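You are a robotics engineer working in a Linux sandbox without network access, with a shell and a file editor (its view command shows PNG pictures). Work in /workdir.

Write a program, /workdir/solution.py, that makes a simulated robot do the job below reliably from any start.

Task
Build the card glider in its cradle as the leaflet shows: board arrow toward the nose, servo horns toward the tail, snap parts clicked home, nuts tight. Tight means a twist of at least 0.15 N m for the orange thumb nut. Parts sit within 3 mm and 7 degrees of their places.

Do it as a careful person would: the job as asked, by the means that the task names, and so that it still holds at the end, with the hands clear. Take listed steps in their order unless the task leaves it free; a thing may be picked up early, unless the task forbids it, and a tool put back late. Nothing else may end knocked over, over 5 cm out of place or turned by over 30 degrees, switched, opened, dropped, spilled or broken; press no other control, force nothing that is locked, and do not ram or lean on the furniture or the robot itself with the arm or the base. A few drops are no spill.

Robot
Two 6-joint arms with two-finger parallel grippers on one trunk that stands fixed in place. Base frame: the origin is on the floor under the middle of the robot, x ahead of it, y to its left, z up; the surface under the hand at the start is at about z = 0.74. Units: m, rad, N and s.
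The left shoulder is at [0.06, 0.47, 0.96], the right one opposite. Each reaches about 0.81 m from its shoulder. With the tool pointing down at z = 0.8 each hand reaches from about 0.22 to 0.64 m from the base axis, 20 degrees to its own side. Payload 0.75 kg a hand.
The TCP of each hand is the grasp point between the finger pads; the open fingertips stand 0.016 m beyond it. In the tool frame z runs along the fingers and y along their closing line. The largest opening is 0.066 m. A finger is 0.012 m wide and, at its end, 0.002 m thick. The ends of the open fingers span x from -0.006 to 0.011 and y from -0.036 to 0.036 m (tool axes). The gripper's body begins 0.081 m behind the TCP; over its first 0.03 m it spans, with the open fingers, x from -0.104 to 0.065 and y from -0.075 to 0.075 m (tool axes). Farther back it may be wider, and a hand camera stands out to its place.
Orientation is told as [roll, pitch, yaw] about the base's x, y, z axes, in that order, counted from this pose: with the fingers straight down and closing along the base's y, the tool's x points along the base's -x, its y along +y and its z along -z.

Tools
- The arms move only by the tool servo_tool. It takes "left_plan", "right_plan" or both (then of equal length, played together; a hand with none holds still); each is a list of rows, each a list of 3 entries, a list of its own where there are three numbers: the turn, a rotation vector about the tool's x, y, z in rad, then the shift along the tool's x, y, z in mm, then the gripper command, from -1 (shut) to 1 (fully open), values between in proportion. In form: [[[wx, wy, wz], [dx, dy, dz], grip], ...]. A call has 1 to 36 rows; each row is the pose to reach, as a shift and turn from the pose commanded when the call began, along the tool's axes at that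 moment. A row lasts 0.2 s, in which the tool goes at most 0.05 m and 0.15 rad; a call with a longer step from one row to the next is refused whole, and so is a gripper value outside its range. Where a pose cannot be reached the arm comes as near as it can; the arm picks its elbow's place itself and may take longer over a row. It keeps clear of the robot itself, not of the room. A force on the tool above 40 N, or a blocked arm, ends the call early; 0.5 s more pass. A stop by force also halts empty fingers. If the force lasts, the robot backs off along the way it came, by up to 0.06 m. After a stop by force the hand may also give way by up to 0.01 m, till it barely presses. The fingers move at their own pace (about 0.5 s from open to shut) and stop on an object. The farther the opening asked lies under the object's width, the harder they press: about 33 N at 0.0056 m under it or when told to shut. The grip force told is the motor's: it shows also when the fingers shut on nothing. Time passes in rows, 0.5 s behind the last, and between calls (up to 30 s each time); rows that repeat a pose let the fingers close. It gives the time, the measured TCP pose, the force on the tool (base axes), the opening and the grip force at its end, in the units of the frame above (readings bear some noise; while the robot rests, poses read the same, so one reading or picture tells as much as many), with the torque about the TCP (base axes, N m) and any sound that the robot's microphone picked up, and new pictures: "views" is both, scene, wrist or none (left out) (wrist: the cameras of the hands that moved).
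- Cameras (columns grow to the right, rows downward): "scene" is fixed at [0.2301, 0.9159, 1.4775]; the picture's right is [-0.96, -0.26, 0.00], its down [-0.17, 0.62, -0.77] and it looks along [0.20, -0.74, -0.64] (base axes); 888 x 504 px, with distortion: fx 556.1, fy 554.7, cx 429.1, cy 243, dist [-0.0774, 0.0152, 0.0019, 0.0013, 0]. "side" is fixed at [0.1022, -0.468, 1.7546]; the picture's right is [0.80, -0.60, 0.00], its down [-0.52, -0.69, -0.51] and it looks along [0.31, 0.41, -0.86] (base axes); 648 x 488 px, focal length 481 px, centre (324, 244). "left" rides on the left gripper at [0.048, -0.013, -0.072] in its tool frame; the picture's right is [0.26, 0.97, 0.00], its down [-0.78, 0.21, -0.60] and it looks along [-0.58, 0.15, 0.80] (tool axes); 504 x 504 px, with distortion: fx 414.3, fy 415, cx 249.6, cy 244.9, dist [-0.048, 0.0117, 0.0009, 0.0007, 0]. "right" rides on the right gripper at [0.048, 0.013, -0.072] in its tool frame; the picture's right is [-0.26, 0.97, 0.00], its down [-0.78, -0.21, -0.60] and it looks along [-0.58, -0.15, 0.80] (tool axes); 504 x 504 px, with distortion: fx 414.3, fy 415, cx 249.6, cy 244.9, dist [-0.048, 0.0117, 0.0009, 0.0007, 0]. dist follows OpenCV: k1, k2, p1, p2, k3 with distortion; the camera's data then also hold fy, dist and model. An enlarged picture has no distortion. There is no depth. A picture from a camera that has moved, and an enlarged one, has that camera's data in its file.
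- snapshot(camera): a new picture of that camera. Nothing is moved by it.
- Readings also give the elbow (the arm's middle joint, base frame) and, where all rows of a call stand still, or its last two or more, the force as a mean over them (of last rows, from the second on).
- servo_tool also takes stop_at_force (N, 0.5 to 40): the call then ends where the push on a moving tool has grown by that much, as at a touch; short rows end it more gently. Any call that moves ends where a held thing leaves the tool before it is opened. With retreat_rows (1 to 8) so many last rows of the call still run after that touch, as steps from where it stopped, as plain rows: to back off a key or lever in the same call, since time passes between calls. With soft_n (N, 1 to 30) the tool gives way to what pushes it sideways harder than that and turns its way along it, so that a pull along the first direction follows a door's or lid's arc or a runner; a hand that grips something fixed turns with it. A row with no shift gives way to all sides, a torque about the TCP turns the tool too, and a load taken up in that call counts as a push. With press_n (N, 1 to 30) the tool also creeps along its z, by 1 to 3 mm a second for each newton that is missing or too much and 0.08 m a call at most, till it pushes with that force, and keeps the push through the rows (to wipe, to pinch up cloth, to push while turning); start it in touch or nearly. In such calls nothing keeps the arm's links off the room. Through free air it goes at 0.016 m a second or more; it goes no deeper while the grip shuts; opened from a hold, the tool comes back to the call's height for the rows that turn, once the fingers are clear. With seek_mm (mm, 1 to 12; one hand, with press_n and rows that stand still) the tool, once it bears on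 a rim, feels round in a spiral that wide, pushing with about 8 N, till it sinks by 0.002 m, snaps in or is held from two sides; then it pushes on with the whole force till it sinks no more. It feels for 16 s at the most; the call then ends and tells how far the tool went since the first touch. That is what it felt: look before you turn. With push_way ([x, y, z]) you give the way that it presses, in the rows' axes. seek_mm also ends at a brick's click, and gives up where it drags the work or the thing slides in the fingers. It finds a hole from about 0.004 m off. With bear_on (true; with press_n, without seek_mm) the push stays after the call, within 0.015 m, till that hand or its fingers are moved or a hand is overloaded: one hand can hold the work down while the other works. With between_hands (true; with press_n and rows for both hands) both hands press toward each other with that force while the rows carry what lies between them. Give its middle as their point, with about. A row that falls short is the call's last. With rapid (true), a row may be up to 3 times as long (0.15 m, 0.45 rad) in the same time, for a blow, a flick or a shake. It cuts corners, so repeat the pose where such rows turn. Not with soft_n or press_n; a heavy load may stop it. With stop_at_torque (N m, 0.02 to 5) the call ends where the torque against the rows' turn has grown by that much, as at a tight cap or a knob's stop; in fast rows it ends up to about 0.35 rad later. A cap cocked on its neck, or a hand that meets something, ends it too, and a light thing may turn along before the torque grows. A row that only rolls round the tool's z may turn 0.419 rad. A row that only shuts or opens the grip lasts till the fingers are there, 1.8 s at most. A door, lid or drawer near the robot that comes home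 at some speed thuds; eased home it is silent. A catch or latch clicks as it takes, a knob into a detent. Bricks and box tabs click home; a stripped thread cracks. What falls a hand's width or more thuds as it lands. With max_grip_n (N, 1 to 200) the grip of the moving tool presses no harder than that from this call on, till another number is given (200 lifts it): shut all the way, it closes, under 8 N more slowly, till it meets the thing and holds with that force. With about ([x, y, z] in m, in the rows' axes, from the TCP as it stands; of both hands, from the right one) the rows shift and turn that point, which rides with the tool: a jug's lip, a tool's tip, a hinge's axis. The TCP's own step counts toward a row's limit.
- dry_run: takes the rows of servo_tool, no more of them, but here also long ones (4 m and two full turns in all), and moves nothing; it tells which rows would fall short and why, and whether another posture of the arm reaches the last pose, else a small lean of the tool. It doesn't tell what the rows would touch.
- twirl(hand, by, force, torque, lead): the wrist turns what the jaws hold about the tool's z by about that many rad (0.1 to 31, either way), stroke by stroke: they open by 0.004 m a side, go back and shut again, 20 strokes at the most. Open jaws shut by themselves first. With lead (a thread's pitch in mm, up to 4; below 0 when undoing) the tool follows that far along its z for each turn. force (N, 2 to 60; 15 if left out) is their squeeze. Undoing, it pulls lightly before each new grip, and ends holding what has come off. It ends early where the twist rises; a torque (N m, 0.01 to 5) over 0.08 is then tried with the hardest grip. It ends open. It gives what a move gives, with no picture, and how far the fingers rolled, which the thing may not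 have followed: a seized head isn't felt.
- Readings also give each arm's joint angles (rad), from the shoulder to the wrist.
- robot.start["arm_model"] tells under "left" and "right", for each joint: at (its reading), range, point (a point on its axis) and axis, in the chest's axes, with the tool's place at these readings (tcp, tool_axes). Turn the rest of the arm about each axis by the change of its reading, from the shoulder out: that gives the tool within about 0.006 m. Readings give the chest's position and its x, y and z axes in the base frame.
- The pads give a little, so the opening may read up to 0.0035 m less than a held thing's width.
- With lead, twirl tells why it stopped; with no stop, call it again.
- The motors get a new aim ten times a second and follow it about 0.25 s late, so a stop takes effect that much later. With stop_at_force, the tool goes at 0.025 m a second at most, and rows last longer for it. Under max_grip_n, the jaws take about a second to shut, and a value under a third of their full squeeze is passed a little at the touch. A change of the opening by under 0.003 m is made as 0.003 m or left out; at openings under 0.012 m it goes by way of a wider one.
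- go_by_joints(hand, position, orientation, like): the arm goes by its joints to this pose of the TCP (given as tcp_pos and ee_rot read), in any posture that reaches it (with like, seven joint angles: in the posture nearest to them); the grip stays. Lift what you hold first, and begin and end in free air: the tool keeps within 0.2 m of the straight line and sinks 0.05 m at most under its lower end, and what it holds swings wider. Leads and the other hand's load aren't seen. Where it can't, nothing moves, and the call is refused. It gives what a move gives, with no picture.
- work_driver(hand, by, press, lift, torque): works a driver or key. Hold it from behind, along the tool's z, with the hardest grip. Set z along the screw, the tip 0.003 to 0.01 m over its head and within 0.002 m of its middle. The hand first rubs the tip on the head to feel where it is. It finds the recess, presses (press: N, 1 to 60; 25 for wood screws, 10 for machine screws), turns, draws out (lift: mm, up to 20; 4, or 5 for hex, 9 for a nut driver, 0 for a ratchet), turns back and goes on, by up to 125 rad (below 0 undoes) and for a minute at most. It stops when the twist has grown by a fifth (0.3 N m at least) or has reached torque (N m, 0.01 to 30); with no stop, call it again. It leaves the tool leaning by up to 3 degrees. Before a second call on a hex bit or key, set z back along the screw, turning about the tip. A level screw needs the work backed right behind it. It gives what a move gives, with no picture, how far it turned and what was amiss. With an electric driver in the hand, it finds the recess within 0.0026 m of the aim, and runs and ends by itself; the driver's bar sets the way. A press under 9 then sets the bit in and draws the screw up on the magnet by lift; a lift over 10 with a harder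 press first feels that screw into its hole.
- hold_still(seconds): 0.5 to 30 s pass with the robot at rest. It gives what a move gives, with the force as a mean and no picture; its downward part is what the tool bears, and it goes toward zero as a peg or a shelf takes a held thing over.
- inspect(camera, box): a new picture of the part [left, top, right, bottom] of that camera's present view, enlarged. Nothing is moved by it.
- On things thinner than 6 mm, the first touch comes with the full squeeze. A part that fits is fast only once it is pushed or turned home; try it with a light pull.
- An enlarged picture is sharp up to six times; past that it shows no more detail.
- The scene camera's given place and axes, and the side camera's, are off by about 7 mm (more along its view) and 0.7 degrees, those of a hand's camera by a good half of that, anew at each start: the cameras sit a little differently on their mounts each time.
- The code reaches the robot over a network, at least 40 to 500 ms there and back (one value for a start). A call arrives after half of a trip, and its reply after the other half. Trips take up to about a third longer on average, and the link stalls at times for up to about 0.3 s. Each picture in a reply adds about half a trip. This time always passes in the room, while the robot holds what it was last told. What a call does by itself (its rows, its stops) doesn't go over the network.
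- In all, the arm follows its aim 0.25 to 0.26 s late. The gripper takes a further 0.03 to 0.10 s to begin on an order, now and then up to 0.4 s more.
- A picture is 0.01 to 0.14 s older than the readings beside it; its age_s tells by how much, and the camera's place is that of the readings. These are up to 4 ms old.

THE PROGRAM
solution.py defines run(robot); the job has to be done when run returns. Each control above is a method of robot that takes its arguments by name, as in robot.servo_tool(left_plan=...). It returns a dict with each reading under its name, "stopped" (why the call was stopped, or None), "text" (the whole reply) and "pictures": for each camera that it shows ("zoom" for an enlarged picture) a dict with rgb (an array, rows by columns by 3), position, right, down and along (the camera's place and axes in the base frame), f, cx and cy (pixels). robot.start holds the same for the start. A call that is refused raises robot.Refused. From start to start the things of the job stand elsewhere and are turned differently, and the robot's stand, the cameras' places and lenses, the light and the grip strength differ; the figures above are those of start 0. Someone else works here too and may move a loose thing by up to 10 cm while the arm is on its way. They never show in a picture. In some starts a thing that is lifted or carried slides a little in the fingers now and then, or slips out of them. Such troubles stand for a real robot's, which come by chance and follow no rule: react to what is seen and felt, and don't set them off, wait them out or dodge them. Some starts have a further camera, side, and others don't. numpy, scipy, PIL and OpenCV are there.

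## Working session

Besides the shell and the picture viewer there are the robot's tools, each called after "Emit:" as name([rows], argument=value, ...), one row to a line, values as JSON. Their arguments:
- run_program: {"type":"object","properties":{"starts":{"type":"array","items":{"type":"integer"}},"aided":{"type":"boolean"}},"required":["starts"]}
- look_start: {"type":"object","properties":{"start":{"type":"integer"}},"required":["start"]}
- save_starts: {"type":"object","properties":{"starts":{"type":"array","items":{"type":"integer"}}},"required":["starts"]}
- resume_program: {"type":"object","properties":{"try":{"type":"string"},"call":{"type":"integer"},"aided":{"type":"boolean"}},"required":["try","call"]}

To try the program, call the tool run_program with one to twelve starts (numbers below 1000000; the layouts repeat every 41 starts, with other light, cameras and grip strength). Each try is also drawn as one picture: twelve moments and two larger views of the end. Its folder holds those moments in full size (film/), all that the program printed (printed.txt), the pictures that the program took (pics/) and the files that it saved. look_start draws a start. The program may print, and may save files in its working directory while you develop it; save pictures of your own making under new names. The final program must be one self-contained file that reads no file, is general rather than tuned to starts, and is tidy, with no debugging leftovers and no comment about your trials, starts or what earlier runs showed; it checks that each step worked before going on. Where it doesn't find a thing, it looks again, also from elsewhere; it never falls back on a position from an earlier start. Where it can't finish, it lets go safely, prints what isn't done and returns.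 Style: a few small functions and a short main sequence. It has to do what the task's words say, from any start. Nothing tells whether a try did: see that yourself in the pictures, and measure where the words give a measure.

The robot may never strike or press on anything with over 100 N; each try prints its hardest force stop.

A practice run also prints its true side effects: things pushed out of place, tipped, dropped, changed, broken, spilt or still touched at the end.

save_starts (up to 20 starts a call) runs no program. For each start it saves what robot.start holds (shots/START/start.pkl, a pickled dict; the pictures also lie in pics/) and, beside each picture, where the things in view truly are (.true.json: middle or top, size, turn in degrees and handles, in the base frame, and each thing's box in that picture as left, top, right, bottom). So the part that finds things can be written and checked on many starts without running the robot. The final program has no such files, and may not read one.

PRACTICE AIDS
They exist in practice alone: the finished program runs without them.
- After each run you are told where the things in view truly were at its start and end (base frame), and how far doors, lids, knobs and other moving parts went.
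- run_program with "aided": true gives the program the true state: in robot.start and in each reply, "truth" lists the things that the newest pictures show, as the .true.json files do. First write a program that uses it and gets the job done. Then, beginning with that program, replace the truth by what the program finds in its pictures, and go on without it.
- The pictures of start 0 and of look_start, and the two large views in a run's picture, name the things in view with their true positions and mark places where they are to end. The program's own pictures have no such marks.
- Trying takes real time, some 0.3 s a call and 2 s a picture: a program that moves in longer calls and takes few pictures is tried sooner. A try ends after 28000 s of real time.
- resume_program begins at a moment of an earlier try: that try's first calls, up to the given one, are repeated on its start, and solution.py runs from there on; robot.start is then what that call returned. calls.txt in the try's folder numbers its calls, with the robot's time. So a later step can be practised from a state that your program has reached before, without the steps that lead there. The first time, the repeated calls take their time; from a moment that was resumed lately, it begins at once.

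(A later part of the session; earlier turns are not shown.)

```bash
cd /workdir && cat src/08_*.py src/09_*.py
```

```text
# ---------------------------------------------------------------- choosing how to take a part

# The middle between the pads, the axis along which they close, the width there, how far the fingertips reach
# beyond the middle, and whether the hold suits fitting.
WING_HOLDS = [((0, 0, 6), 'x', 60, 3.5, True), ((0, 0, 7.5), 'y', 28, 3, False)]
HOLDS = {
    'board': [((0, 0, 6.5), 'x', 40, 3.5, True), *[((0, y, 6.5), 'x', 40, 3.5, False) for y in (17, -17)],
              *[((x, 0, 7), 'y', 48, 3.5, False) for x in (17.5, -17.5)]],
    'receiver': [((0, 0, 13.5), 'x', 20, 5, True), ((0, 0, 13.5), 'y', 34, 5, True),
                 *[((0, y, 15), 'x', 20, 3.5, False) for y in (12, -12)]],
    'battery': [((0, 0, 14), 'x', 30, 5, True), ((0, 0, 14), 'y', 60, 5, True),
                *[((0, y, 14), 'x', 30, 5, False) for y in (18, -18)]],
    'boom': [((66, 0, 13), 'y', 28, 5, True), *[((x, 0, 13), 'y', 28, 5, False) for x in (20, -35)],
             *[((x, 0, 11), 'z', 22, 7, False) for x in (11.5, -33, 55)], ((-59.5, 0, 33), 'x', 32, 4, False)],
    'servo': [((2, 0, 25), 'y', 13, 3.5, True), ((2, 0, 15), 'y', 13, 4, False), ((0, 0, 20), 'x', 38, 4, False)],
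    'tailplane': [((0, 0, 7.5), 'y', 22, 3, True), ((0, 0, 6), 'x', 44, 3.5, True)],
    'fin': [((0, 0, 8), 'y', 18, 4, True), ((0, 0, 7.5), 'x', 44, 4, True), *[((0, y, 7), 'z', 14, 2.5, False) for y in (6, -6)]],
    'left wing': WING_HOLDS, 'right wing': WING_HOLDS,
    'nut': [((0, 0, 12), 'y', 24, 4, True)],
    'hatch': [((0, 0, 15), 'y', 12, 5, True), ((0, 0, 15), 'x', 44, 5, True)],
    'nose': [((-16, 0, 12), 'y', 56, 5, True), ((0, 0, 8), 'x', 59, 4.5, False)]}
CLOSING = {'x': spin(z=np.pi / 2), 'y': np.eye(4), 'z': spin(x=np.pi / 2)}
STAND_OFF, COST_OF_A_CARRY = 70, 7
# A hand may also come at a part turned or tilted by these angles; the fingers square the part up as they shut.
SKEWS = np.array(list(itertools.product((0, 12, -12, 24, -24), (0, 13, -13)))) * DEG
SKEW_COSTS = SKEWS.any(1) + ((SKEWS / (0.25, 0.2)) ** 2).sum(1)


class Grasp:
    """A way to hold a part: `tool` is the tool's pose in the part's frame, `skewed` are its poses for the SKEWS."""

    def __init__(self, hold, flip, lean):
        middle, axis, self.width, depth, self.fits = hold
        face = np.pi / 2 * np.round(lean / (91 * DEG))
        hand = spin(y=lean - face) @ spin(z=flip) @ DOWN @ shift(z=depth - 3 * abs(np.sin(2 * lean))) @ inv(TIP)
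        self.skewed = shift(*middle) @ CLOSING[axis] @ spin(y=face) @ [spin(z=yaw) @ spin(x=tilt) for yaw, tilt in SKEWS] @ hand
        self.tool, self.spans = self.skewed[0], self.width / np.cos(SKEWS[:, 0]) + abs(np.tan(SKEWS)) @ (22, 10)


@lru_cache(None)
def grasps(kind):
    return list(itertools.starmap(Grasp, itertools.product(HOLDS[kind], (0, np.pi), np.arange(-180, 180, 7.5) * DEG)))


def twins(kind, where):
    """The poses that a part cannot be told apart in."""
    count = SYMMETRY.get(kind, 1)
    return [where @ spin(z=2 * np.pi * i / count) for i in range(count)]


def efforts(arm, tools):
    """The price of each tool pose, from the arm's strain and the lean; the fingers have to close about level."""
    prices, lean = np.full(len(tools), np.inf, np.float32), np.arccos(np.clip(-tools[:, 2, 2], -1, 1)) / DEG
    fair = (lean < 62) & (abs(tools[:, 2, 1]) < 0.27)
    prices[fair] = arm.strain(tools[fair]) + (lean[fair] / 35) ** 2 + (tools[fair, 2, 1] / 0.3) ** 2
    return prices


def squint(arm, tools, target):
    """The price of having a target off the middle of the hand camera's view."""
    cameras = tools @ arm.mount()
    return 3 * (1 - (unit(target - cameras[:, :3, 3]) * cameras[:, :3, 2]).sum(1))


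def crowding(room):
    return np.where(room < -1.5, np.inf, 1.5 * (1 - np.minimum(room, 1)) ** 2)


class Relief:
    """A coarse map of how high things stand on the table, for a first guess at the hand's room."""

    def __init__(self, things):
        heights = np.full((128, 160), TABLE_Z, np.float32)
        for shape, where in things:
            points = carry(where, shape.points)
            np.maximum.at(heights, self.cells(points), points[:, 2])
        self.heights = cv2.dilate(heights, np.ones((3, 3)))

    @staticmethod
    def cells(points):
        return np.clip(points[..., 0] // 10, 0, 127).astype(int), np.clip(points[..., 1] // 10 + 80, 0, 159).astype(int)

    def room(self, tools):
        points = tools[:, :3, :3] @ HAND_BODY.outline[::3].T + tools[:, :3, 3:]
        margins = 0.8 + 0.07 * (TIP[2, 3] - HAND_BODY.corners[:, 2])
        over_table = (tools[:, 2, :3] @ HAND_BODY.corners.T + tools[:, 2, 3:] - TABLE_Z - margins).min(1)
        return np.minimum(over_table, (points[:, 2] - self.heights[self.cells(points.swapaxes(1, 2))]).min(1) - 8)


class Station:
    """A hand on a part where it takes the part up (with a `skew` number), stands it on the table or seats it."""

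    def __init__(self, things, arm, grasp, where, price=0.0, skew=None, seating=False):
        self.things, self.arm, self.grasp, self.where, self.tool = things, arm, grasp, where, where @ grasp.skewed[skew or 0]
        self.above = shift(z=45) @ self.tool if seating else self.tool @ shift(z=-STAND_OFF)
        room, self.opening, needed = -np.inf, WIDEST, 1.0 if skew is None else 2.5
        for side in (needed + 0.6, 4.5, 7) if arm.strain(self.above) < np.inf else ():
            opening = min(grasp.spans[skew or 0] + 2 * side, WIDEST)
            wider = min(self.room(opening), (opening - grasp.spans[skew or 0]) / 2 - needed, 1)
            if wider < max(room, -1.5):
                break
            room, self.opening = wider, opening
        self.cost = price + crowding(room)

    def room(self, opening):
        room = np.inf
        for share in (0, 0.2, 0.5):
            if room > -1.5:
                room = min(room, hand_room(self.things, pose(share * (self.above - self.tool)[:3, 3]) @ self.tool, opening))
        return room


def best_taking(things, arm, grasp, where, prices):
    """The cheapest station for taking a part up with a grasp, given the prices of its skews."""
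    best = None
    for skew in np.argsort(prices):
        if best is None or prices[skew] < best.cost:
            station = Station(things, arm, grasp, where, prices[skew], skew)
            best = station if best is None or station.cost < best.cost else best
    return best


def free_spots(things, part):
    """Poses on free table, at places that lie well apart: upright, resting as now, and about to fall upright."""
    places = np.array(list(itertools.product(range(250, 620, 20), range(-480, 640, 20), [TABLE_Z + 5])))
    room, chosen, spots = clearance(things, places), [], []
    for place in places[np.argsort(-room, kind='stable')[:(room > 28).sum()]]:
        if all(norm(place - other) > 70 for other in chosen):
            chosen.append(place)
    rests = [np.eye(4)]
    if part.where[2, 2] < 0.8:
        rest = max(rests_of(part.kind), key=lambda rest: rest[2, :3] @ part.where[2, :3])
        rests += [rest, spin(*7.5 * DEG * unit(np.cross(rest[2, :3], (0, 0, 1))))]
    for rest, yaw in itertools.product(rests, range(0, 360 // SYMMETRY.get(part.kind, 1), 30)):
        where = lying(part.shape, (0, 0), yaw * DEG, rest)
        points = carry(where, part.shape.outline)[None] + np.array(chosen)[:, None] * (1, 1, 0)
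        room = np.minimum(clearance(things, points.reshape(-1, 3)).reshape(len(chosen), -1), points[..., 0] - 200).min(1)
        spots += [shift(*place[:2]) @ where for place in np.array(chosen)[room > 18]]
    return spots


def best_route(costs, starts, ends):
    """The cheapest series of (taking, pose, hand) from a start to an end, given costs[taking, pose, hand]."""
    to_go, layers = np.where(ends, 0, np.inf).astype(np.float32), []
    while len(layers) < 4 and COST_OF_A_CARRY * (len(layers) + 1) < min([np.inf] + [total.min() for total, _, _ in layers]):
        leaving = costs[0] + to_go[:, None]
        taking = costs[1] + (leaving.min(0) + COST_OF_A_CARRY)
        to_go = taking.min(1)
        layers.append((to_go[:starts], leaving, taking))
    carries = np.argmin([total.min() for total, _, _ in layers]) + 1
    at, route = layers[carries - 1][0].argmin(), []
    for _, leaving, taking in layers[:carries][::-1] if layers[carries - 1][0][at] < np.inf else ():
        hand = taking[at].argmin()
        route.append((1, at, hand))
        at = leaving[:, hand].argmin()
        route.append((0, at, hand))
    return route


def plan(bench, part, seats=(), spots=(), in_view=None):
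    """The stations at which a part is in turn taken and let go on its way to one of the seats, if need be by way
    of spots on the table; without seats, to one of the spots. Empty if there is no way."""
    things, starts, every = bench.things(but=part), twins(part.kind, part.where), grasps(part.kind)
    poses, roles = [*starts, *seats, *spots], np.repeat(['start', 'seat', 'spot'], [len(starts), len(seats), len(spots)])
    hands, skewed = list(itertools.product(bench.arms, every)), np.array([grasp.skewed for grasp in every])
    by_skew = [np.hstack([efforts(arm, where @ skewed.reshape(-1, 4, 4)) for arm in bench.arms]).reshape(len(hands), -1)
               + SKEW_COSTS for where in starts]
    prices = np.array([*np.min(by_skew, 2), *(np.hstack([efforts(arm, where @ skewed[:, 0]) for arm in bench.arms])
                                              for where in poses[len(starts):])])
    for i in np.flatnonzero(roles == 'seat'):
        prices[i] = 2 * prices[i] + np.hstack([squint(arm, poses[i] @ skewed[:, 0], in_view) for arm in bench.arms])
        prices[i, [not grasp.fits for _, grasp in hands]] = np.inf
    useful = np.flatnonzero((prices < np.inf).sum(0) > 1)
    costs, relief, known = np.array([prices[:, useful]] * 2, np.float32), Relief(things), {}
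    costs[0, roles == 'start'], costs[1, roles == 'seat'] = np.inf, np.inf
    for i in np.flatnonzero(roles == 'spot'):
        possible = costs[0, i] < np.inf
        costs[:, i, possible] += crowding(relief.room(poses[i] @ skewed[useful[possible] % len(every), 0]))
    while len(useful):
        route = best_route(costs, len(starts), roles == ('seat' if seats else 'spot'))
        if all(key in known for key in route):
            log('plan', part.kind, costs.shape, len(known)) if DEV.get('verbose') else None  #D
            return [known[key] for key in route]
        for key in set(route) - set(known):
            i, hand = key[1], useful[key[2]]
            known[key] = (best_taking(things, *hands[hand], poses[i], by_skew[i][hand]) if roles[i] == 'start' else
                          Station(things, *hands[hand], poses[i], prices[i, hand], 0 if key[0] else None, roles[i] == 'seat'))
            costs[key] = known[key].cost
    return []


def total_cost(stations):
    return sum(station.cost + COST_OF_A_CARRY / 2 for station in stations) or np.inf


def plan_to_seat(bench, part, seat, in_view):
    """Goes straight to the seat where that is easy, else by way of the table."""
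    direct = plan(bench, part, twins(part.kind, seat), (), in_view)
    if total_cost(direct) < 2 * COST_OF_A_CARRY + 2:
        return direct
    return plan(bench, part, twins(part.kind, seat), free_spots(bench.things(but=part), part), in_view)


# ---------------------------------------------------------------- taking parts up and putting them down


def sight_again(bench, picture, part, reach, guesses):
    """The best sighting of a loose part near these guessed poses."""
    others = bench.around(picture, but=part)
    clear = picture.clear & (~picture.covered(others[1:], 2) | picture.covered([(part.shape, part.where)], 2))
    found = max((best_part(picture, part.kind, [guess], others, clear, reach) for guess in guesses), key=lambda part: part.score)
    log('again', part.kind, found.score, gap(part.where, found.where))  #D
    show(picture, [(part.shape, found.where)], others, part.kind)  #D
    return found


def renew(bench, part, found, least):
    """Takes over a new sighting of a loose part, or forgets the part if that is too poor."""
    if found.score < least:
        bench.loose.remove(part)
        raise Trouble(f'the {part.kind} is not where it was')
    part.where = found.where
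    return found.score


def inspect(bench, part):
    """Looks at a loose part from near by: which way round it lies, whether it leans, and what lies beside it."""
    picture = view(bench, nearest_arm(bench, part.middle), part.middle, 170 + part.shape.radius, high=10)
    if clearance([(CRADLE, bench.cradle)], part.middle[None])[0] < 60:
        sight_cradle(bench, picture)
    heading = np.arctan2(part.where[1, 0], part.where[0, 0])
    guesses = [lying(part.shape, part.middle, heading + half, rest) for rest in rests_of(part.kind) for half in (0, np.pi)]
    part.score = renew(bench, part, sight_again(bench, picture, part, 20, [part.where, *guesses]), 0.42)
    flat, leaning = (Fit(picture, part.shape, part.where, level_doubt(part.shape, part.where, 3, degrees),
                         bench.around(picture, but=part), (20, 8, 4)) for degrees in (1, 6))
    log('leaning', flat.score, leaning.score, gap(part.where, leaning.where), 'truth', truth_error(part, DEV['truth'] or []))  #D
    if leaning.score > flat.score + 0.05:
        part.where = leaning.where
    for other in bench.loose:
        if other is not part and norm(other.middle - part.middle) < other.shape.radius + 90:
            found = sight_again(bench, picture, other, 8, [other.where])
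            other.where = found.where if found.score > 0.6 else other.where


def sight_held(bench, picture):
    """Measures how the held part sits in the fingers; it may have slid in them."""
    arm, others = picture.arm, bench.around(picture, but=picture.arm.held)
    frame = inv(arm.in_hand) @ TIP
    firm, slid = (Fit(picture, arm.held.shape, picture.tool @ arm.in_hand, doubt(mm, degrees, frame), others, spans)
                  for mm, degrees, spans in [((1, 0.7, 1), 0.7, (16, 8, 4)), ((4, 0.7, 4), (1, 6, 1), (40, 16, 8, 4))])
    fit = slid if slid.score > firm.score + 0.05 else firm
    log('held', arm.held.kind, firm.score, slid.score, fit.count, gap(frame, inv(fit.where) @ picture.tool @ TIP))  #D
    show(picture, [(arm.held.shape, fit.where)], others, 'held')  #D
    if fit.score < 0.3:
        raise Trouble(f'the {arm.held.kind} sits badly in the fingers')
    arm.in_hand = inv(picture.tool) @ fit.where


def close_in(arm, goal):
    """Moves the last bit along the fingers to a grasp, keeping to the line."""
    for back in (14, 0):
        arm.follow(arm.line(goal @ shift(z=-back)), 0.3)
        for _ in range(4):
            miss = apart(goal @ shift(z=-back), arm.tool, TIP[:3, 3])
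            log('   close', miss, DEV['last'][arm.side + '_force'])  #D
            if norm(miss[:2]) < 1.0 and (back or miss[2] < 1.5 or arm.lift > 7):
                break
            arm.trim(goal @ shift(z=-back), TIP[:3, 3], 0 if back else np.clip(miss[2] - 0.5, 0, 3))


def take(bench, part, station):
    """Picks a loose part up, looking at it twice more on the way."""
    arm, grasp, reach = station.arm, station.grasp, inv(part.where) @ station.tool
    arm.grip = WIDEST
    travel(bench, arm, station.above)
    score = renew(bench, part, sight_again(bench, arm.look(), part, 12, [part.where]), 0.33)
    arm.grip = station.opening
    arm.follow(arm.line(part.where @ reach @ shift(z=-28)), 0.5)
    renew(bench, part, sight_again(bench, arm.look(), part, 4, [part.where]), 0.6 * score)
    close_in(arm, part.where @ reach)
    miss = gap(part.where @ reach, arm.tool)
    arm.set_grip(0, max_grip_n=200)
    log('shut', arm.opening, grasp.width, miss)  #D
    if not -4.5 < arm.opening - grasp.width < 1.5:
        let_go(arm, station.opening)
        raise Trouble(f'the fingers missed the {part.kind}')
    arm.held, arm.held_width, arm.grasp = part, arm.opening, grasp
    arm.in_hand = inv(grasp.tool @ nudge(miss * (1, 0, 1, 0, 1, 0)))
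    bench.loose.remove(part)
    arm.follow(arm.line(shift(z=35) @ arm.tool), 0.4)
    sight_held(bench, arm.look())


def let_go(arm, opening, away=(0, 0, 45)):
    arm.held = None
    arm.set_grip(opening)
    arm.follow(arm.line(pose(away) @ arm.tool), 0.4)
    arm.grip = WIDEST


def set_down(bench, station):
    """Stands the held part on the table."""
    arm, part = station.arm, station.arm.held
    goal = station.where @ inv(arm.in_hand)
    travel(bench, arm, shift(z=30) @ goal)
    arm.follow(arm.line(shift(z=4) @ goal), 0.4)
    for _ in range(14):
        height = apart(goal, arm.tool, TIP[:3, 3])[2]
        log('   down', apart(goal, arm.tool, TIP[:3, 3]), DEV['last'][arm.side + '_force'])  #D
        if arm.lift > 7 and height < 4 or height < -4:
            break
        arm.trim(goal, TIP[:3, 3], 2)
    arm.relax()
    part.where = shift(*apart(goal, arm.tool, TIP[:3, 3])[:2]) @ station.where
    bench.loose.append(part)
    let_go(arm, station.opening, (station.above - station.tool)[:3, 3])


def put_away(bench, arm):
    """Stands the held part on the handiest free spot."""
    things = bench.things()
    spots = np.array(free_spots(things, arm.held))
    tools = spots @ inv(arm.in_hand)
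    prices = efforts(arm, tools) + crowding(Relief(things).room(tools)) + norm(tools[:, :3, 3] - arm.tool[:3, 3], axis=1) / 200
    stations = [Station(things, arm, arm.grasp, spots[i], prices[i]) for i in np.argsort(prices)[:12]]
    set_down(bench, min(stations, key=lambda station: station.cost))


# ---------------------------------------------------------------- fitting parts

# The leaflet's order: what goes where, in the frame of the fuselage or of the boom.
STEPS = [
    ('board', 'fuselage', (-4, 0, 33)), ('receiver', 'fuselage', (-54, 0, 24.5)), ('battery', 'fuselage', (48, 0, 24.5)),
    ('boom', 'fuselage', (-170.5, 0, 29)), ('servo', 'fuselage', (-45, 57, 32.2)), ('servo', 'fuselage', (-45, -57, 32.2)),
    ('servo', 'boom', (33.5, 0, 3)), ('servo', 'boom', (-10.5, 0, 3)),
    ('tailplane', 'boom', (-59.5, 0, 22)), ('fin', 'boom', (-59.5, 0, 32)),
    ('left wing', 'fuselage', (18, 58, 43)), ('right wing', 'fuselage', (18, -58, 43)),
    ('nut', 'fuselage', (33, 58, 53)), ('nut', 'fuselage', (33, -58, 53)),
    ('hatch', 'fuselage', (0, 0, 48)), ('nose', 'fuselage', (115, 0, 29))]
# For each kind: how far above its seat it meets it, at which x of its own, whether it snaps in, and by how much
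# it keeps off the fuselage's wall (along x) on its way down.
JOINS = {
    'board': (7.3, 0, True, 0), 'receiver': (6.5, 0, False, 0), 'battery': (6.5, 0, False, 0),
    'boom': (14.3, 69.5, True, -3), 'servo': (19, 0, False, 0), 'tailplane': (22, 0, False, 0), 'fin': (12, 0, True, 0),
    'left wing': (22.3, 15, False, 0), 'right wing': (22.3, 15, False, 0), 'nut': (12.3, 0, False, 0),
    'hatch': (5, 0, True, 0), 'nose': (14.3, -14, True, 3)}
NUT_TRAVEL = 7.0


def base_pose(bench, base):
    return bench.cradle @ next((part.where for part in bench.fitted if part.kind == base), np.eye(4))


def sight_base(bench, picture, base):
    """The pose of the fuselage or the boom as this picture has it."""
    cradle = sight_cradle(bench, picture)
    cradle = bench.cradle if cradle is None else cradle
    if base == 'fuselage':
        return cradle
    boom = next(part for part in bench.fitted if part.kind == 'boom')
    others = bench.around(picture, but=boom)
    fit = Fit(picture, boom.shape, cradle @ boom.where, doubt(1.5, 0.7), others, (20, 8, 4))
    log('boom', fit.score, fit.count, gap(cradle @ boom.where, fit.where))  #D
    show(picture, [(boom.shape, fit.where)], others, 'boom')  #D
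    return fit.where if fit.score > 0.4 else cradle @ boom.where


def sight_seat(bench, arm, base, seat):
    """Where the seat is, from a picture that also tells how the part is held."""
    picture = arm.look()
    target = sight_base(bench, picture, base) @ seat
    sight_held(bench, picture)
    log('OFF', gap(target, picture.tool @ arm.in_hand))  #D
    return target


def lower(arm, goal, point, entry, floor):
    """Lowers the held part to `floor` mm above its seat, feeling about where it bears; gives the height reached."""
    touches, free = 0, 5.2
    for _ in range(50):
        off = apart(goal, arm.tool, point)
        log('   lower', off, 'lead %.0f' % (1000 * (arm.aim - arm.joints)[1]), DEV['last'][arm.side + '_force'])  #D
        if off[2] > entry + 2:
            free = np.clip(arm.lift, free, 7.5)
        bearing, inside = arm.lift > free + 1.3, off[2] < entry - 2.5
        touches += bearing
        if off[2] < floor + 1.2 or touches > 12 or (bearing and inside and off[2] < floor + 3):
            break
        if bearing and touches % 3 == 0:
            log('   wiggle')  #D
            arm.wiggle(0.001 * touches + 0.002)
        elif bearing:
            arm.trim(goal, point, -1.5 * (arm.lift > free + 3.3))
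        elif inside:
            arm.trim(goal, point, np.clip(off[2] - floor, 1.5, 4))
        else:
            steady = norm(off[:2]) < max(0.8, (off[2] - entry - 1) / 2) or off[2] < entry + 1
            arm.trim(goal, point, steady * np.clip((off[2] - entry) / 2, 1.5, 4))
    return off[2]


def snap_home(arm, point):
    """Pushes the part down, harder and harder until it clicks; tells whether it did."""
    for force in (5, 10, 15, 20, 24, 27, 30):
        if arm.snapped or arm.press(point, force)['stopped']:
            break
        log('   push', force, carry(arm.tool, point), DEV['last'][arm.side + '_force'])  #D
    arm.relax()
    return arm.snapped


def put_in(bench, station, base):
    """Brings the held part to its seat, puts it in and lets go; gives its pose on its base."""
    arm, part, seat = station.arm, station.arm.held, inv(base_pose(bench, base)) @ station.where
    (entry, mate, snaps, aside), floor = JOINS[part.kind], NUT_TRAVEL * (part.kind == 'nut')
    travel(bench, arm, shift(z=entry + 25) @ station.where @ shift(x=aside) @ inv(arm.in_hand))
    for _ in range(3):
        target = sight_seat(bench, arm, base, seat)
        arm.follow(arm.line(target @ shift(aside, 0, entry + 6) @ inv(arm.in_hand)), 0.4)
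        target, arm.snapped = sight_seat(bench, arm, base, seat), False
        point = carry(arm.in_hand, (mate, 0, 0))
        checkpoint(bench, 'lined up')  #D
        height = lower(arm, target @ inv(arm.in_hand), point, entry, floor)
        log('HEIGHT', part.kind, height)  #D
        if height < entry - 2 and snap_home(arm, point) if snaps else height < max(floor + 3, entry - 8):
            arm.relax()
            sight_seat(bench, arm, base, seat)  #D
            let_go(arm, station.opening)
            return seat
        sight_seat(bench, arm, base, seat)  #D
        arm.follow(arm.line(target @ shift(0, 0, entry + 4) @ inv(arm.in_hand)), 0.3)
    raise Trouble(f'the {part.kind} does not go into its seat')


def check_seated(bench, arm, part, base, seat):
    """Looks whether a part that was let go lies in its seat; if not, it counts as loose again."""
    picture = arm.look()
    target, others = sight_base(bench, picture, base) @ seat, bench.around(picture)
    part.where = inv(bench.cradle) @ base_pose(bench, base) @ seat
    resting = target @ shift(z=NUT_TRAVEL * (part.kind == 'nut'))
    home, off = (Fit(picture, part.shape, resting @ shift(z=rise), doubt((0.7, 0.7, mm), degrees), others, spans)
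                 for rise, mm, degrees, spans in [(0, 0.7, 1.5, (10, 5)), (6, 6, 4, (40, 16, 8, 5))])
    miss = gap(resting, off.where)
    log('FINAL', part.kind, home.score, off.score, gap(resting, home.where), miss)  #D
    show(picture, [(part.shape, home.where)], others, 'final')  #D
    if not JOINS[part.kind][2] and off.score > home.score + 0.08 and (miss[2] > 2.5 or norm(miss[3:]) > 5 * DEG):
        part.where = off.where
        bench.loose.append(part)
        raise Trouble(f'the {part.kind} is not down in its seat')
    bench.fitted.append(part)
```

```bash
cd /workdir && cat src/10_*.py src/11_*.py; ls dev tmp | head -80; cat dev/build.py; cat dev/hooks.py 2>/dev/null
```

```text
# ---------------------------------------------------------------- tightening a nut

NUT_POINT = np.array([0, 0, 10.0])
SEATED_TWIST, TIGHT_TWIST = 0.16, 0.33


def nut_stroke(bench, nut, things):
    """The arm and its tool poses for the easiest stroke; a hand that has to lean swings round the nut's axis."""
    options = []
    for arm, lean, flip in itertools.product(bench.arms, (0, 10, 15, 20, 25, 30, 35, 40), (0, np.pi)):
        grasp = shift(z=14) @ spin(y=lean * DEG) @ spin(z=flip) @ DOWN @ pose(-NUT_POINT)
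        tools = np.array([nut @ spin(z=-7.5 * DEG * i) @ grasp for i in range(73)])
        strain, roll = arm.strain(tools), arm.joints_for(tools)[:, 5]
        for span in (slice(first, first + (13 if lean else 25)) for first in range(48)):
            if strain[span].max() < np.inf and np.ptp(roll[span]) < 4:
                options.append((strain[span].max() + lean / 8 + abs(roll[span].mean()) / 10, arm, tools[span]))
    for _, arm, tools in sorted(options, key=lambda option: option[0]):
        if min(hand_room(things, tool, 42) for tool in tools[::3]) > 0:
            return arm, tools
    raise Trouble('no hand can turn the nut')


def twist(arm):
    """The twist (N m) that the hand exerts, from its torque reading and from how far its last joint is held back."""
    return (STIFFNESS[5] * (arm.aim - arm.joints)[5] / 1000 - arm.torque @ arm.tool[:3, 2]) / 2


class Leg:
    """A piece of a stroke that is done over and over, and learns how far ahead each joint has to aim."""

    def __init__(self, arm, tools):
        self.arm, self.end, self.path = arm, tools[-1], arm.joints_for(tools)
        last_step = self.path[-1] - self.path[-3]
        self.lead = np.where(abs(last_step) > 0.002, -LAG[(last_step > 0).astype(int), range(6)], arm.aim - arm.joints)

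    def go(self, skip=0):
        """Does the piece; gives how far the hand ended from the nut's axis."""
        self.arm.glide(self.path[1 + skip:] + self.lead)
        miss = apart(self.end, self.arm.tool, NUT_POINT)
        log('   leg', miss, 'twist', twist(self.arm), DEV['last'][self.arm.side + '_force'], DEV['last'][self.arm.side + '_ft_torque'])  #D
        if norm(miss[:3] * (1, 1, 0.6)) > 1 and twist(self.arm) < SEATED_TWIST:
            self.lead[:5] += 0.6 * (self.path[-1] - self.arm.joints)[:5]
        return norm(miss[:2])


def pull_tight(arm, leg):
    """Turns on in small steps; tells whether the twist got high enough."""
    for start, end in zip(leg.path, leg.path[1:]):
        for joints in np.linspace(start, end, 4)[1:]:
            arm.move(joints + leg.lead, 1.0, 2)
            log('   tight', twist(arm), apart(leg.end, arm.tool, NUT_POINT), DEV['last'][arm.side + '_ft_torque'], arm.opening)  #D
            if twist(arm) > TIGHT_TWIST:
                return True
    return False


def tighten(bench, part):
    """Runs a nut down its stud, stroke by stroke, and pulls it tight."""
    things, nut = bench.things(but=part), bench.cradle @ part.where
    arm, tools = nut_stroke(bench, nut, things)
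    log('stroke', arm.side, len(tools), np.arccos(-tools[0, 2, 2]) / DEG, arm.joints_for(tools[0]), arm.joints_for(tools[-1]))  #D
    arm.set_grip(WIDEST)
    travel(bench, arm, shift(z=35) @ tools[0])
    picture = arm.look()
    fit = Fit(picture, part.shape, nut @ shift(z=4), doubt((2.5, 2.5, 4), 0.5), bench.around(picture, but=part), (30, 12, 5))
    log('nut', fit.score, gap(nut, fit.where))  #D
    show(picture, [(part.shape, fit.where)], bench.around(picture, but=part), 'nut')  #D
    if fit.score < 0.5:
        raise Trouble('the nut is not on its stud')
    tools = shift(*(fit.where - nut)[:2, 3]) @ tools
    arm.grip = 42
    arm.follow(arm.line(tools[0]), 0.3)
    legs, back = [Leg(arm, tools[i:i + 7]) for i in range(0, len(tools) - 1, 6)], Leg(arm, tools[::-1])
    for leg in [*legs, back] * (1 if len(legs) > 2 else 3):
        leg.go()
    seated = False
    for _ in range(80 // len(legs)):
        arm.set_grip(0, max_grip_n=25 if seated else 12)
        if abs(arm.opening - 22.5) > 3:
            raise Trouble('the fingers missed the nut')
        if seated and pull_tight(arm, legs[0]):
            return let_go(arm, 42)
        for done, leg in enumerate(legs[:1] if seated else legs, 1):
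            seated = (not seated and leg.go() > 4) or twist(arm) > SEATED_TWIST
            if seated:
                break
        arm.set_grip(42)
        back.go(6 * (len(legs) - done))
    raise Trouble('the nut does not get tight')


# ---------------------------------------------------------------- the job


def search(bench, sides, enough):
    """Looks over the whole table, from one side after another, until enough() holds."""
    for side, arm in itertools.product(sides, bench.arms):
        if not enough():
            survey(bench, arm, side)


def recover(bench):
    """After a mishap: lifts the working hand clear, puts down what it holds and looks around for what is lost."""
    for arm in bench.arms:
        if arm.parked:
            continue
        place = np.r_[arm.tool[:2, 3], TABLE_Z]
        if arm.tool[2, 3] < TABLE_Z + 110:
            arm.grip = arm.grip if arm.held else max(arm.grip, min(arm.opening + 10, WIDEST))
            arm.follow(arm.line(shift(z=40) @ arm.tool), 0.4)
        if arm.held:
            put_away(bench, arm)
        arm.grip = WIDEST
        for side in (0, 60, -60):
            if bench.missing():
                sight_parts(bench, view(bench, arm, place, 330, side))


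def persist(bench, tries, action, *arguments):
    """Does an action, and starts it over after each mishap."""
    for left in reversed(range(tries)):
        try:
            if left < tries - 1:
                recover(bench)
            return action(bench, *arguments)
        except (Trouble, bench.robot.Refused) as trouble:
            log('TROUBLE', trouble)  #D
            checkpoint(bench, 'trouble')  #D
            if not left:
                raise Trouble(str(trouble)) from trouble


def choose(bench, kind, seat, in_view):
    """A loose part of this kind, freshly looked at, and its stations on the way to the seat."""
    def candidates():
        return [part for part in bench.loose if part.kind == kind]

    search(bench, (0, 50, -50), candidates)
    parts = candidates()
    if len(parts) > 1:
        parts.sort(key=lambda part: total_cost(plan(bench, part, twins(kind, seat), (), in_view)))
    for part in parts:
        inspect(bench, part)
        stations = plan_to_seat(bench, part, seat, in_view)
        log('PLAN', kind, *['| %s w%d o%d c%.1f lean %.0f at %s' % (s.arm.side, s.grasp.width, s.opening, s.cost, np.arccos(-s.tool[2, 2]) / DEG, s.where[:2, 3].round()) for s in stations])  #D
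        if stations:
            return part, stations
    raise Trouble(f'no {kind} is within reach')


def fit(bench, kind, base, place):
    """One step of the leaflet: brings a part to its seat, if need be by way of the table."""
    for _ in range(5):
        frame = base_pose(bench, base)
        part, stations = choose(bench, kind, frame @ shift(*place), carry(frame, (0, 0, 20)))
        take(bench, part, stations[0])
        if len(stations) == 2:
            return check_seated(bench, stations[1].arm, part, base, put_in(bench, stations[1], base))
        set_down(bench, stations[1])
        checkpoint(bench, 'set down')  #D
    raise Trouble(f'the {kind} cannot be brought to its seat')


def get_ready(bench):
    for arm in bench.arms:
        persist(bench, 2, calibrate, arm)
        persist(bench, 2, survey, arm)
    persist(bench, 2, search, (45, -45), lambda: not bench.missing())
    log('LOOSE', 'missing', bench.missing(), [(p.kind, truth_error(p, DEV['all'])) for p in bench.loose if truth_error(p, DEV['all']) is not None and abs(truth_error(p, DEV['all'])).max() > 8])  #D


def clear_hands(bench):
    for arm in bench.arms:
        if arm.held:
            put_away(bench, arm)
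        park(bench, arm)


def run(robot):
    bench, left = Bench(robot), list(STEPS)
    try:
        get_ready(bench)
        while left:
            checkpoint(bench, left[0][0])  #D
            persist(bench, 5, fit, *left[0])
            if left[0][0] == 'nut':
                persist(bench, 3, tighten, bench.fitted[-1])
            left.pop(0)
    except Trouble as trouble:
        print(f'Stopped: {trouble}.')
    try:
        persist(bench, 3, clear_hands)
    except Trouble as trouble:
        print(f'The hands could not be cleared: {trouble}.')
    print('Not done: ' + ', '.join(step[0] for step in left) if left else 'The glider is built.')
dev:
__pycache__
ba0.py
base.py
build.py
c1.py
c2.py
c3.py
c4.py
c5.py
cam.py
drv.py
env.py
fg.py
fg2.py
fg3.py
g1.py
g2.py
g3.py
geo.py
h1.py
hooks.py
lib.py
lib2.py
m
m_a.py
m_b.py
m_c.py
m_j.py
m_j2.py
m_j3.py
m_k.py
m_n.py
m_n2.py
m_survey.py
mont.py
orth.py
py
st1.py

tmp:
_dev.py
a.png
b.png
c.png
c1.txt
cal.pkl
cal2.pkl
cr.py
cr2.py
cradles.pkl
d.png
e.png
fus.pkl
fus2.pkl
lags.npy
leaflets.pkl
m.png
m0.png
m1.png
o1.txt
o2.txt
ov
prof
src_before_rework
stats.py
t1.py
t10.py
t11.py
t12.py
t13.py
t14.py
t15.py
t16.py
t2.py
t3.py
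t4.py
t5.py
t6.py
t7.py
"""usage: build.py [devmain]  -> solution.py (final when no argument)"""
import sys,glob,re
def source(dev):
    s=''.join(open(f).read() for f in sorted(glob.glob('/workdir/src/*.py')))
    if not dev: s=''.join(l for l in s.splitlines(True) if not l.rstrip().endswith('#D'))
    return s
if __name__=='__main__':
    dev=len(sys.argv)>1
    s=source(dev)
    if dev:
        s="import os\nfor _k in ('OMP_NUM_THREADS','OPENBLAS_NUM_THREADS'): os.environ[_k]='1'\n"+s+open('/workdir/dev/hooks.py').read()
        if sys.argv[1]!='-': s+=open(sys.argv[1]).read()
    open('/workdir/solution.py','w').write(s.rstrip()+'\n'); compile(s,'solution.py','exec'); print(len(s.splitlines()),'lines')

# ---- dev hooks
import pickle, time, copy, sys, os
from PIL import Image
np.set_printoptions(linewidth=220, suppress=True, precision=2)
DEV = {'calls': 0, 'pics': 0, 'clock': 0.0, 't0': time.time(), 'save': True, 'truth': None, 'shows': True, 'all': []}
def fmt(x):
    if isinstance(x, np.ndarray) and x.shape == (6,): return '[%.2f %.2f %.2f | %.2f %.2f %.2f]' % tuple(np.r_[x[:3], x[3:] / DEG])
    if isinstance(x, (float, np.floating)): return '%.2f' % x
    return str(x)
def log(*a): print('%4d p%03d %5.0fs' % (DEV['calls'], DEV['pics'] - 1, DEV['clock']), *map(fmt, a), flush=True, file=LOG)
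LOG = open('log.txt', 'a') if '/runs/' in os.getcwd() else sys.stdout
def overlay(picture, scene, others, k=2):
    im = cv2.resize(picture.rgb, None, fx=k, fy=k, interpolation=cv2.INTER_CUBIC)
    for i, (sh, w) in enumerate(scene):
        e = Edges(picture, sh, w, scene[:i] + scene[i + 1:] + [o for o in others if not any(o[0] is s[0] and norm(o[1][:3, 3] - s[1][:3, 3]) < 12 for s in scene)], 4)
        for u in e.at: cv2.circle(im, tuple(int(x) for x in np.round(((u + 0.5) * k - 0.5) * 8)), 8, [(255, 0, 0), (255, 255, 0), (0, 255, 255), (255, 0, 255)][i % 4], -1, cv2.LINE_AA, 3)
    return Image.fromarray(im).rotate(180)
def show(picture, scene, others, tag):
    if DEV['shows']:
        os.makedirs('ov', exist_ok=True); overlay(picture, scene, others).save('ov/p%03d_%s.jpg' % (picture.number, tag.replace(' ', '_')), quality=85)
_pinit = Picture.__init__
def _pic(self, data, arm):
    _pinit(self, data, arm); self.rgb = np.asarray(data['rgb'], np.uint8); self.number = DEV['pics']; DEV['pics'] += 1
    if DEV['save']:
        os.makedirs('rec', exist_ok=True)
        d = dict(data); d['rgb'] = cv2.imencode('.png', self.rgb)[1]
        pickle.dump({'data': d, 'side': arm.side, 'state': dump_state(DEV['bench'])}, open('rec/p%03d.pkl' % self.number, 'wb'))
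Picture.__init__ = _pic
class Spy:
    def __init__(s, robot): s.r = robot; s.start = robot.start; s.Refused = robot.Refused
    def __getattr__(s, name):
        def call(**kw):
            r = getattr(s.r, name)(**kw); DEV['calls'] += 1; DEV['clock'] = r.get('clock', DEV['clock']); DEV['last'] = r
            if r.get('truth'): DEV['truth'] = r['truth']; DEV['all'] = [t for t in DEV['all'] if not any(t['name'] == o['name'] and norm(np.subtract(t['centre'], o['centre'])) < 0.01 for o in r['truth'])] + r['truth']
            extra = [l for l in r['text'].split('\n') if l and not l.startswith(('clock', 'left_', 'right_', 'chest', 'pictures', 'truth', 'stops so far', 'taken')) and 'joints allow a turn' not in l]
            if extra or r.get('stopped'): log('   >>', name, r.get('stopped'), ' / '.join(l for l in extra if l != r.get('stopped'))[:400])
            return r
        return call
def dump_part(p): return None if p is None else {k: v for k, v in p.__dict__.items() if k != 'shape'}
def load_part(d):
    if d is None: return None
    p = Part.__new__(Part); p.__dict__.update(d); p.shape = SHAPES[p.kind]; return p
def dump_state(b):
    return copy.deepcopy({'cal': b.calibration.__dict__, 'loose': [dump_part(p) for p in b.loose], 'fitted': [dump_part(p) for p in b.fitted],
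            'rest': {k: v for k, v in b.__dict__.items() if k not in ('robot', 'calibration', 'arms', 'loose', 'fitted')},
            'arms': [{k: (dump_part(v) if k == 'held' else v) for k, v in a.__dict__.items() if k not in ('robot', 'calibration', 'grasp')} | {'grasp': a.grasp and a.grasp.__dict__} for a in b.arms],
            'dev': {k: DEV[k] for k in ('calls', 'pics', 'truth')}})
def load_state(d, robot=None):
    d = copy.deepcopy(d); b = Bench.__new__(Bench); b.robot = robot; b.calibration = Calibration(); b.calibration.__dict__.update(d['cal']); b.__dict__.update(d['rest'])
    b.loose, b.fitted = [load_part(p) for p in d['loose']], [load_part(p) for p in d['fitted']]; b.arms = []
    for s in d['arms']:
        a = Arm.__new__(Arm); a.__dict__.update(s); a.held = load_part(a.held); a.robot = robot; g = s.get('grasp'); a.grasp = g and Grasp.__new__(Grasp); g and a.grasp.__dict__.update(g); a.calibration = b.calibration; b.arms.append(a)
    DEV.update(d['dev']); DEV['bench'] = b
    return b
def checkpoint(b, tag=''):
    os.makedirs('ck', exist_ok=True); pickle.dump(dump_state(b), open('ck/c%d.pkl' % DEV['calls'], 'wb')); log('CHECKPOINT', tag, 'real %.0f cpu %.0f' % (time.time() - DEV['t0'], time.process_time()))
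_binit = Bench.__init__
def _bench(self, robot):
    _binit(self, Spy(robot)); DEV['bench'] = self; DEV['truth'] = robot.start.get('truth')
Bench.__init__ = _bench
def load_pic(f):
    d = pickle.load(open(f, 'rb')); b = load_state(d['state']); d['data']['rgb'] = cv2.imdecode(d['data']['rgb'], 1); DEV['save'] = False
    return b, Picture(d['data'], b.arms[d['side'] == 'right'])
NAMES = {'glider control board': 'board', 'glider receiver': 'receiver', 'glider battery': 'battery', 'glider tail boom': 'boom', 'glider servo': 'servo', 'card tailplane': 'tailplane', 'card tail fin': 'fin', 'left card wing': 'left wing', 'right card wing': 'right wing', 'orange thumb nut': 'nut', 'clear glider hatch': 'hatch', 'glider nose': 'nose'}
def truth_error(p, truth):
    ts = [t for t in truth if NAMES.get(t['name']) == p.kind]
    if not ts: return None
    t = min(ts, key=lambda t: norm(1000 * np.array(t['centre']) - p.middle)); m = 360 / SYMMETRY.get(p.kind, 1)
    return np.r_[p.middle - 1000 * np.array(t['centre']), (np.arctan2(p.where[1, 0], p.where[0, 0]) / DEG - t['yaw'] + m / 2) % m - m / 2, np.arccos(np.clip(p.where[2, 2], -1, 1)) / DEG - t['tilt']]

_play = Arm.play
TRACE = open('trace.pkl', 'ab') if '/runs/' in os.getcwd() else None
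def _traced(self, aims, views='none', **options):
    before, was = self.joints, self.aim; r = _play(self, aims, views, **options)
    if TRACE: pickle.dump({'call': DEV['calls'], 'side': self.side, 'was': was, 'aims': np.array(aims), 'before': before, 'joints': self.joints, 'q': r[self.side + '_joint angles'], 'F': r[self.side + '_force'], 'T': r[self.side + '_ft_torque'], 'clock': r['clock'], 'opt': options, 'w': self.opening, 'tag': DEV.get('tag')}, TRACE); TRACE.flush()
    return r
Arm.play = _traced
def load_trace(run):
    out = []; f = open(f'/workdir/runs/{run}/trace.pkl', 'rb')
    while True:
        try: out.append(pickle.load(f))
        except EOFError: return out
def resume(robot, run, call):
    return load_state(pickle.load(open(f'/workdir/runs/{run}/ck/c{call}.pkl', 'rb')), Spy(robot))

_run = run
def run(robot):
    import traceback
    try: _run(robot)
    except Exception: log(traceback.format_exc()); print('CRASH')
    checkpoint(DEV['bench'], 'end')
```

```bash
cd /workdir && cat dev/env.py dev/py tmp/t14.py tmp/t16.py; cat dev/m_n2.py | head -50; ls runs | tail -8; ls runs/023_start0; nproc; free -m
```

```text
import sys,glob,os,json
for _k in ('OMP_NUM_THREADS','OPENBLAS_NUM_THREADS'): os.environ[_k]='1'
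sys.path.insert(0,'/workdir/dev')
from build import source
from mont import mont
open('/workdir/tmp/_dev.py','w').write(source(True)+open('/workdir/dev/hooks.py').read())
exec(compile(open('/workdir/tmp/_dev.py').read(),'/workdir/tmp/_dev.py','exec'))
def truth_of(start): 
    out=[]
    for f in sorted(glob.glob(f'/workdir/shots/{start%41}/pics/*.true.json')):
        for t in json.load(open(f))['things']:
            if not any(t['name']==o['name'] and t['centre']==o['centre'] for o in out): out.append(t)
    return out
class Refused(Exception): pass
class Fake:
    """kinematic stand-in"""
    Refused=Refused
    def __init__(s,start=0):
        s.start=pickle.load(open(f'/workdir/shots/{start}/start.pkl','rb')); s.r=dict(s.start); s.r['text']=''; s.t=0
    def servo_tool(s,views='none',**kw):
        for h in ('left','right'):
            if h+'_plan' in kw:
                rows=kw[h+'_plan']; w,d,g=rows[-1]; s.t+=0.5+0.2*len(rows)
                prev=np.eye(4)
                for w_,d_,_ in rows:
                    P=nudge(np.r_[d_,w_]); e=gap(prev,P); assert norm(e[:3])<=50 and norm(e[3:])<=0.15,e; prev=P
                P=pose(1000*np.array(s.r[h+'_tcp_pos']),Rotation.from_euler('xyz',s.r[h+'_ee_rot']).as_matrix())@DOWN@nudge(np.r_[d,w])@inv(DOWN)
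                s.r=dict(s.r); s.r[h+'_tcp_pos']=P[:3,3]/1000; s.r[h+'_ee_rot']=Rotation.from_matrix(P[:3,:3]).as_euler('xyz'); s.r[h+'_gripper_width']=(g+1)*0.033; s.r['clock']=s.t
        return s.r
def truth_bench(st,sign=1):
    b=Bench(Fake(st)); c=pickle.load(open('/workdir/tmp/cradles.pkl','rb'))[st]; l=pickle.load(open('/workdir/tmp/leaflets.pkl','rb'))[st]
    if st==23: l=(c[0]+230,c[1]+20,0)
    b.calibration.state[:3]=c; b.cradle_found=True; b.leaflet=shift(l[0],l[1],740)@spin(z=l[2])
    for t in truth_of(st):
        k=NAMES.get(t['name'])
        if k and not any(p.kind==k and norm(p.middle[:2]-1000*np.array(t['centre'][:2]))<5 for p in b.loose):
            roll=t['tilt']*sign if t['tilt']>45 else 0
            b.loose.append(Part(k,lying(SHAPES[k],1000*np.array(t['centre']),t['yaw']*DEG,spin(x=roll*DEG))))
    return b
#!/bin/bash
ulimit -v 2500000
PYTHONPATH=$PYTHONPATH:/workdir/dev exec python "$@"
from env import *
import cProfile,pstats
DEV['shows']=False; DEV['verbose']=True
def upto(st,kind,sign=None):
    b=truth_bench(st,sign or (1 if st%2 else -1))
    for k,base,at in STEPS:
        seat=base_pose(b,base)@shift(*at)
        if k==kind: return b,seat
        ps=[p for p in b.loose if p.kind==k]
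        if ps: b.loose.remove(ps[0])
        b.fitted.append(Part(k,inv(b.cradle)@seat))
def desc(s): return '| %s w%d o%d c%.1f k%.0f l%.0f %s'%(s.arm.side[0],s.grasp.width,s.opening,s.cost,norm(gap(s.where@s.grasp.tool,s.tool)[3:])/DEG,np.arccos(-s.tool[2,2])/DEG,s.where[:3,3].round())
if __name__=='__main__':
  pr=cProfile.Profile(); pr.enable()
  for a in sys.argv[1:]:
    st,kind=a.split(':'); b,seat=upto(int(st),kind); p=next(p for p in b.loose if p.kind==kind); t=time.time()
    m=plan_to_seat(b,p,seat,carry(base_pose(b,dict((k,x) for k,x,_ in STEPS)[kind]),(0,0,20))); print(a,'%.1fs'%(time.time()-t),p.middle.round(),*map(desc,m),flush=True)
  pr.disable(); pstats.Stats(pr).sort_stats('tottime').print_stats(8)
from env import *
rows=[]
for st in range(6):
    for t in load_trace(f'023_start{st}'):
        if st==5 and t['call']>1008: continue
        A=np.vstack([t['was'],t['aims']])
        if len(A)<4 or norm(A[-1]-A[-2])>1e-9: continue
        if abs(t['joints']-t['before']).max()<0.05: continue
        lag=t['joints']-A[-1]
        for j in range(6):
            d=np.diff(A[:,j]); nz=np.flatnonzero(abs(d)>1e-6)
            if not len(nz): continue
            s=np.sign(d[nz[-1]]); run=0
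            for k in nz[::-1]:
                if np.sign(d[k])!=s: break
                run+=abs(d[k])
            if run>0.06: rows.append((st,t['side']=='right',j,s,lag[j]*1000,*t['joints'],abs(d[nz[-1]]),t['call']))
R=np.array(rows,float); np.save('tmp/lags.npy',R)
def feats(r,j):
    q=r[:,5:11]; up=np.sin(q[:,1]+ELBOW_OFFSET); fo=np.sin(q[:,1]+q[:,2])
    Z=np.array([forward(np.zeros(3),x) for x in q]); z=Z[:,:3,2]; x=Z[:,:3,0]
    # gravity torque of a point on the hand about joint j
    def tq(off):
        out=[]
        for qq in q:
            a=carry(forward(np.zeros(3),qq),off)[2]; e=qq.copy(); e[j]+=1e-4; out.append((carry(forward(np.zeros(3),e),off)[2]-a)*1e4)
        return np.array(out)
    w=tq((0,0,-HAND)); h=tq((0,0,0))-w; c=tq((100,0,-HAND))-w
    return np.c_[np.ones(len(r)),r[:,3],w/600,h/200,c/100,(j==1)*up]
for j in range(6):
    print('joint',j)
    for st in range(6):
        for side in (0,1):
            r=R[(R[:,0]==st)&(R[:,1]==side)&(R[:,2]==j)]
            if len(r)<25: continue
            X=feats(r,j); y=r[:,4]; w=np.ones(len(y))
            for _ in range(5):
                c=np.linalg.solve((X.T*w)@X+0.05*np.eye(6),(X.T*w)@y); e=y-X@c; w=1/(1+(e/4)**2)
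            e0=y-1000*LAG[(r[:,3]>0).astype(int),j]
            print('  ',st,side,len(r),c.round(1),'res med %.1f p90 %.1f | now med %.1f p90 %.1f'%(np.median(abs(e)),np.percentile(abs(e),90),np.median(abs(e0)),np.percentile(abs(e0),90)))
import traceback
def nut_truth(arm):
    r = arm.robot.snapshot(camera=arm.side); ts = [t for t in r.get('truth', []) if 'nut' in t['name']]
    t = min(ts, key=lambda t: norm(1000 * np.array(t['centre']) - arm.tool[:3, 3])); return t
def run(robot):
    b = resume(robot, '020_start2', 370)
    try:
        arm = b.arms[1]; P = np.array([0, 0, 10.]); home = arm.tool
        for i, force in enumerate((8, 8, 8, 12, 20, 200)):
            arm.set_grip(0, max_grip_n=force); log('shut', force, arm.opening, DEV['last']['right_gripper_force'])
            for part in range(12):
                r = arm.play([arm.aim + (0, 0, 0, 0, 0, k * np.pi / 24) for k in (1, 2, 2, 2)])
                t = nut_truth(arm)
                log('TURNED', i, apart(home, arm.tool, P)[:3], 'lag %.0f' % (1000 * (arm.aim - arm.joints)[5]), r[arm.side + '_force'], r[arm.side + '_ft_torque'], t['centre'], t['yaw'], t.get('tilt'), t['foot_top_z'])
            arm.set_grip(36)
            arm.play([arm.aim - (0, 0, 0, 0, 0, k * np.pi / 8) for k in (1, 2, 3, 4, 5, 6, 7, 8, 8)]); log(nut_truth(arm))
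    except Exception: log(traceback.format_exc())
    checkpoint(b, 'end')
021_start2
022_start1
023_start0
023_start1
023_start2
023_start3
023_start4
023_start5
calls.txt
ck
film
film.png
log.txt
ov
pics
printed.txt
rec
solution.py
trace.pkl
2
               total        used        free      shared  buff/cache   available
Mem:            3984         358        3649          13         200        3626
Swap:              0           0           0
```

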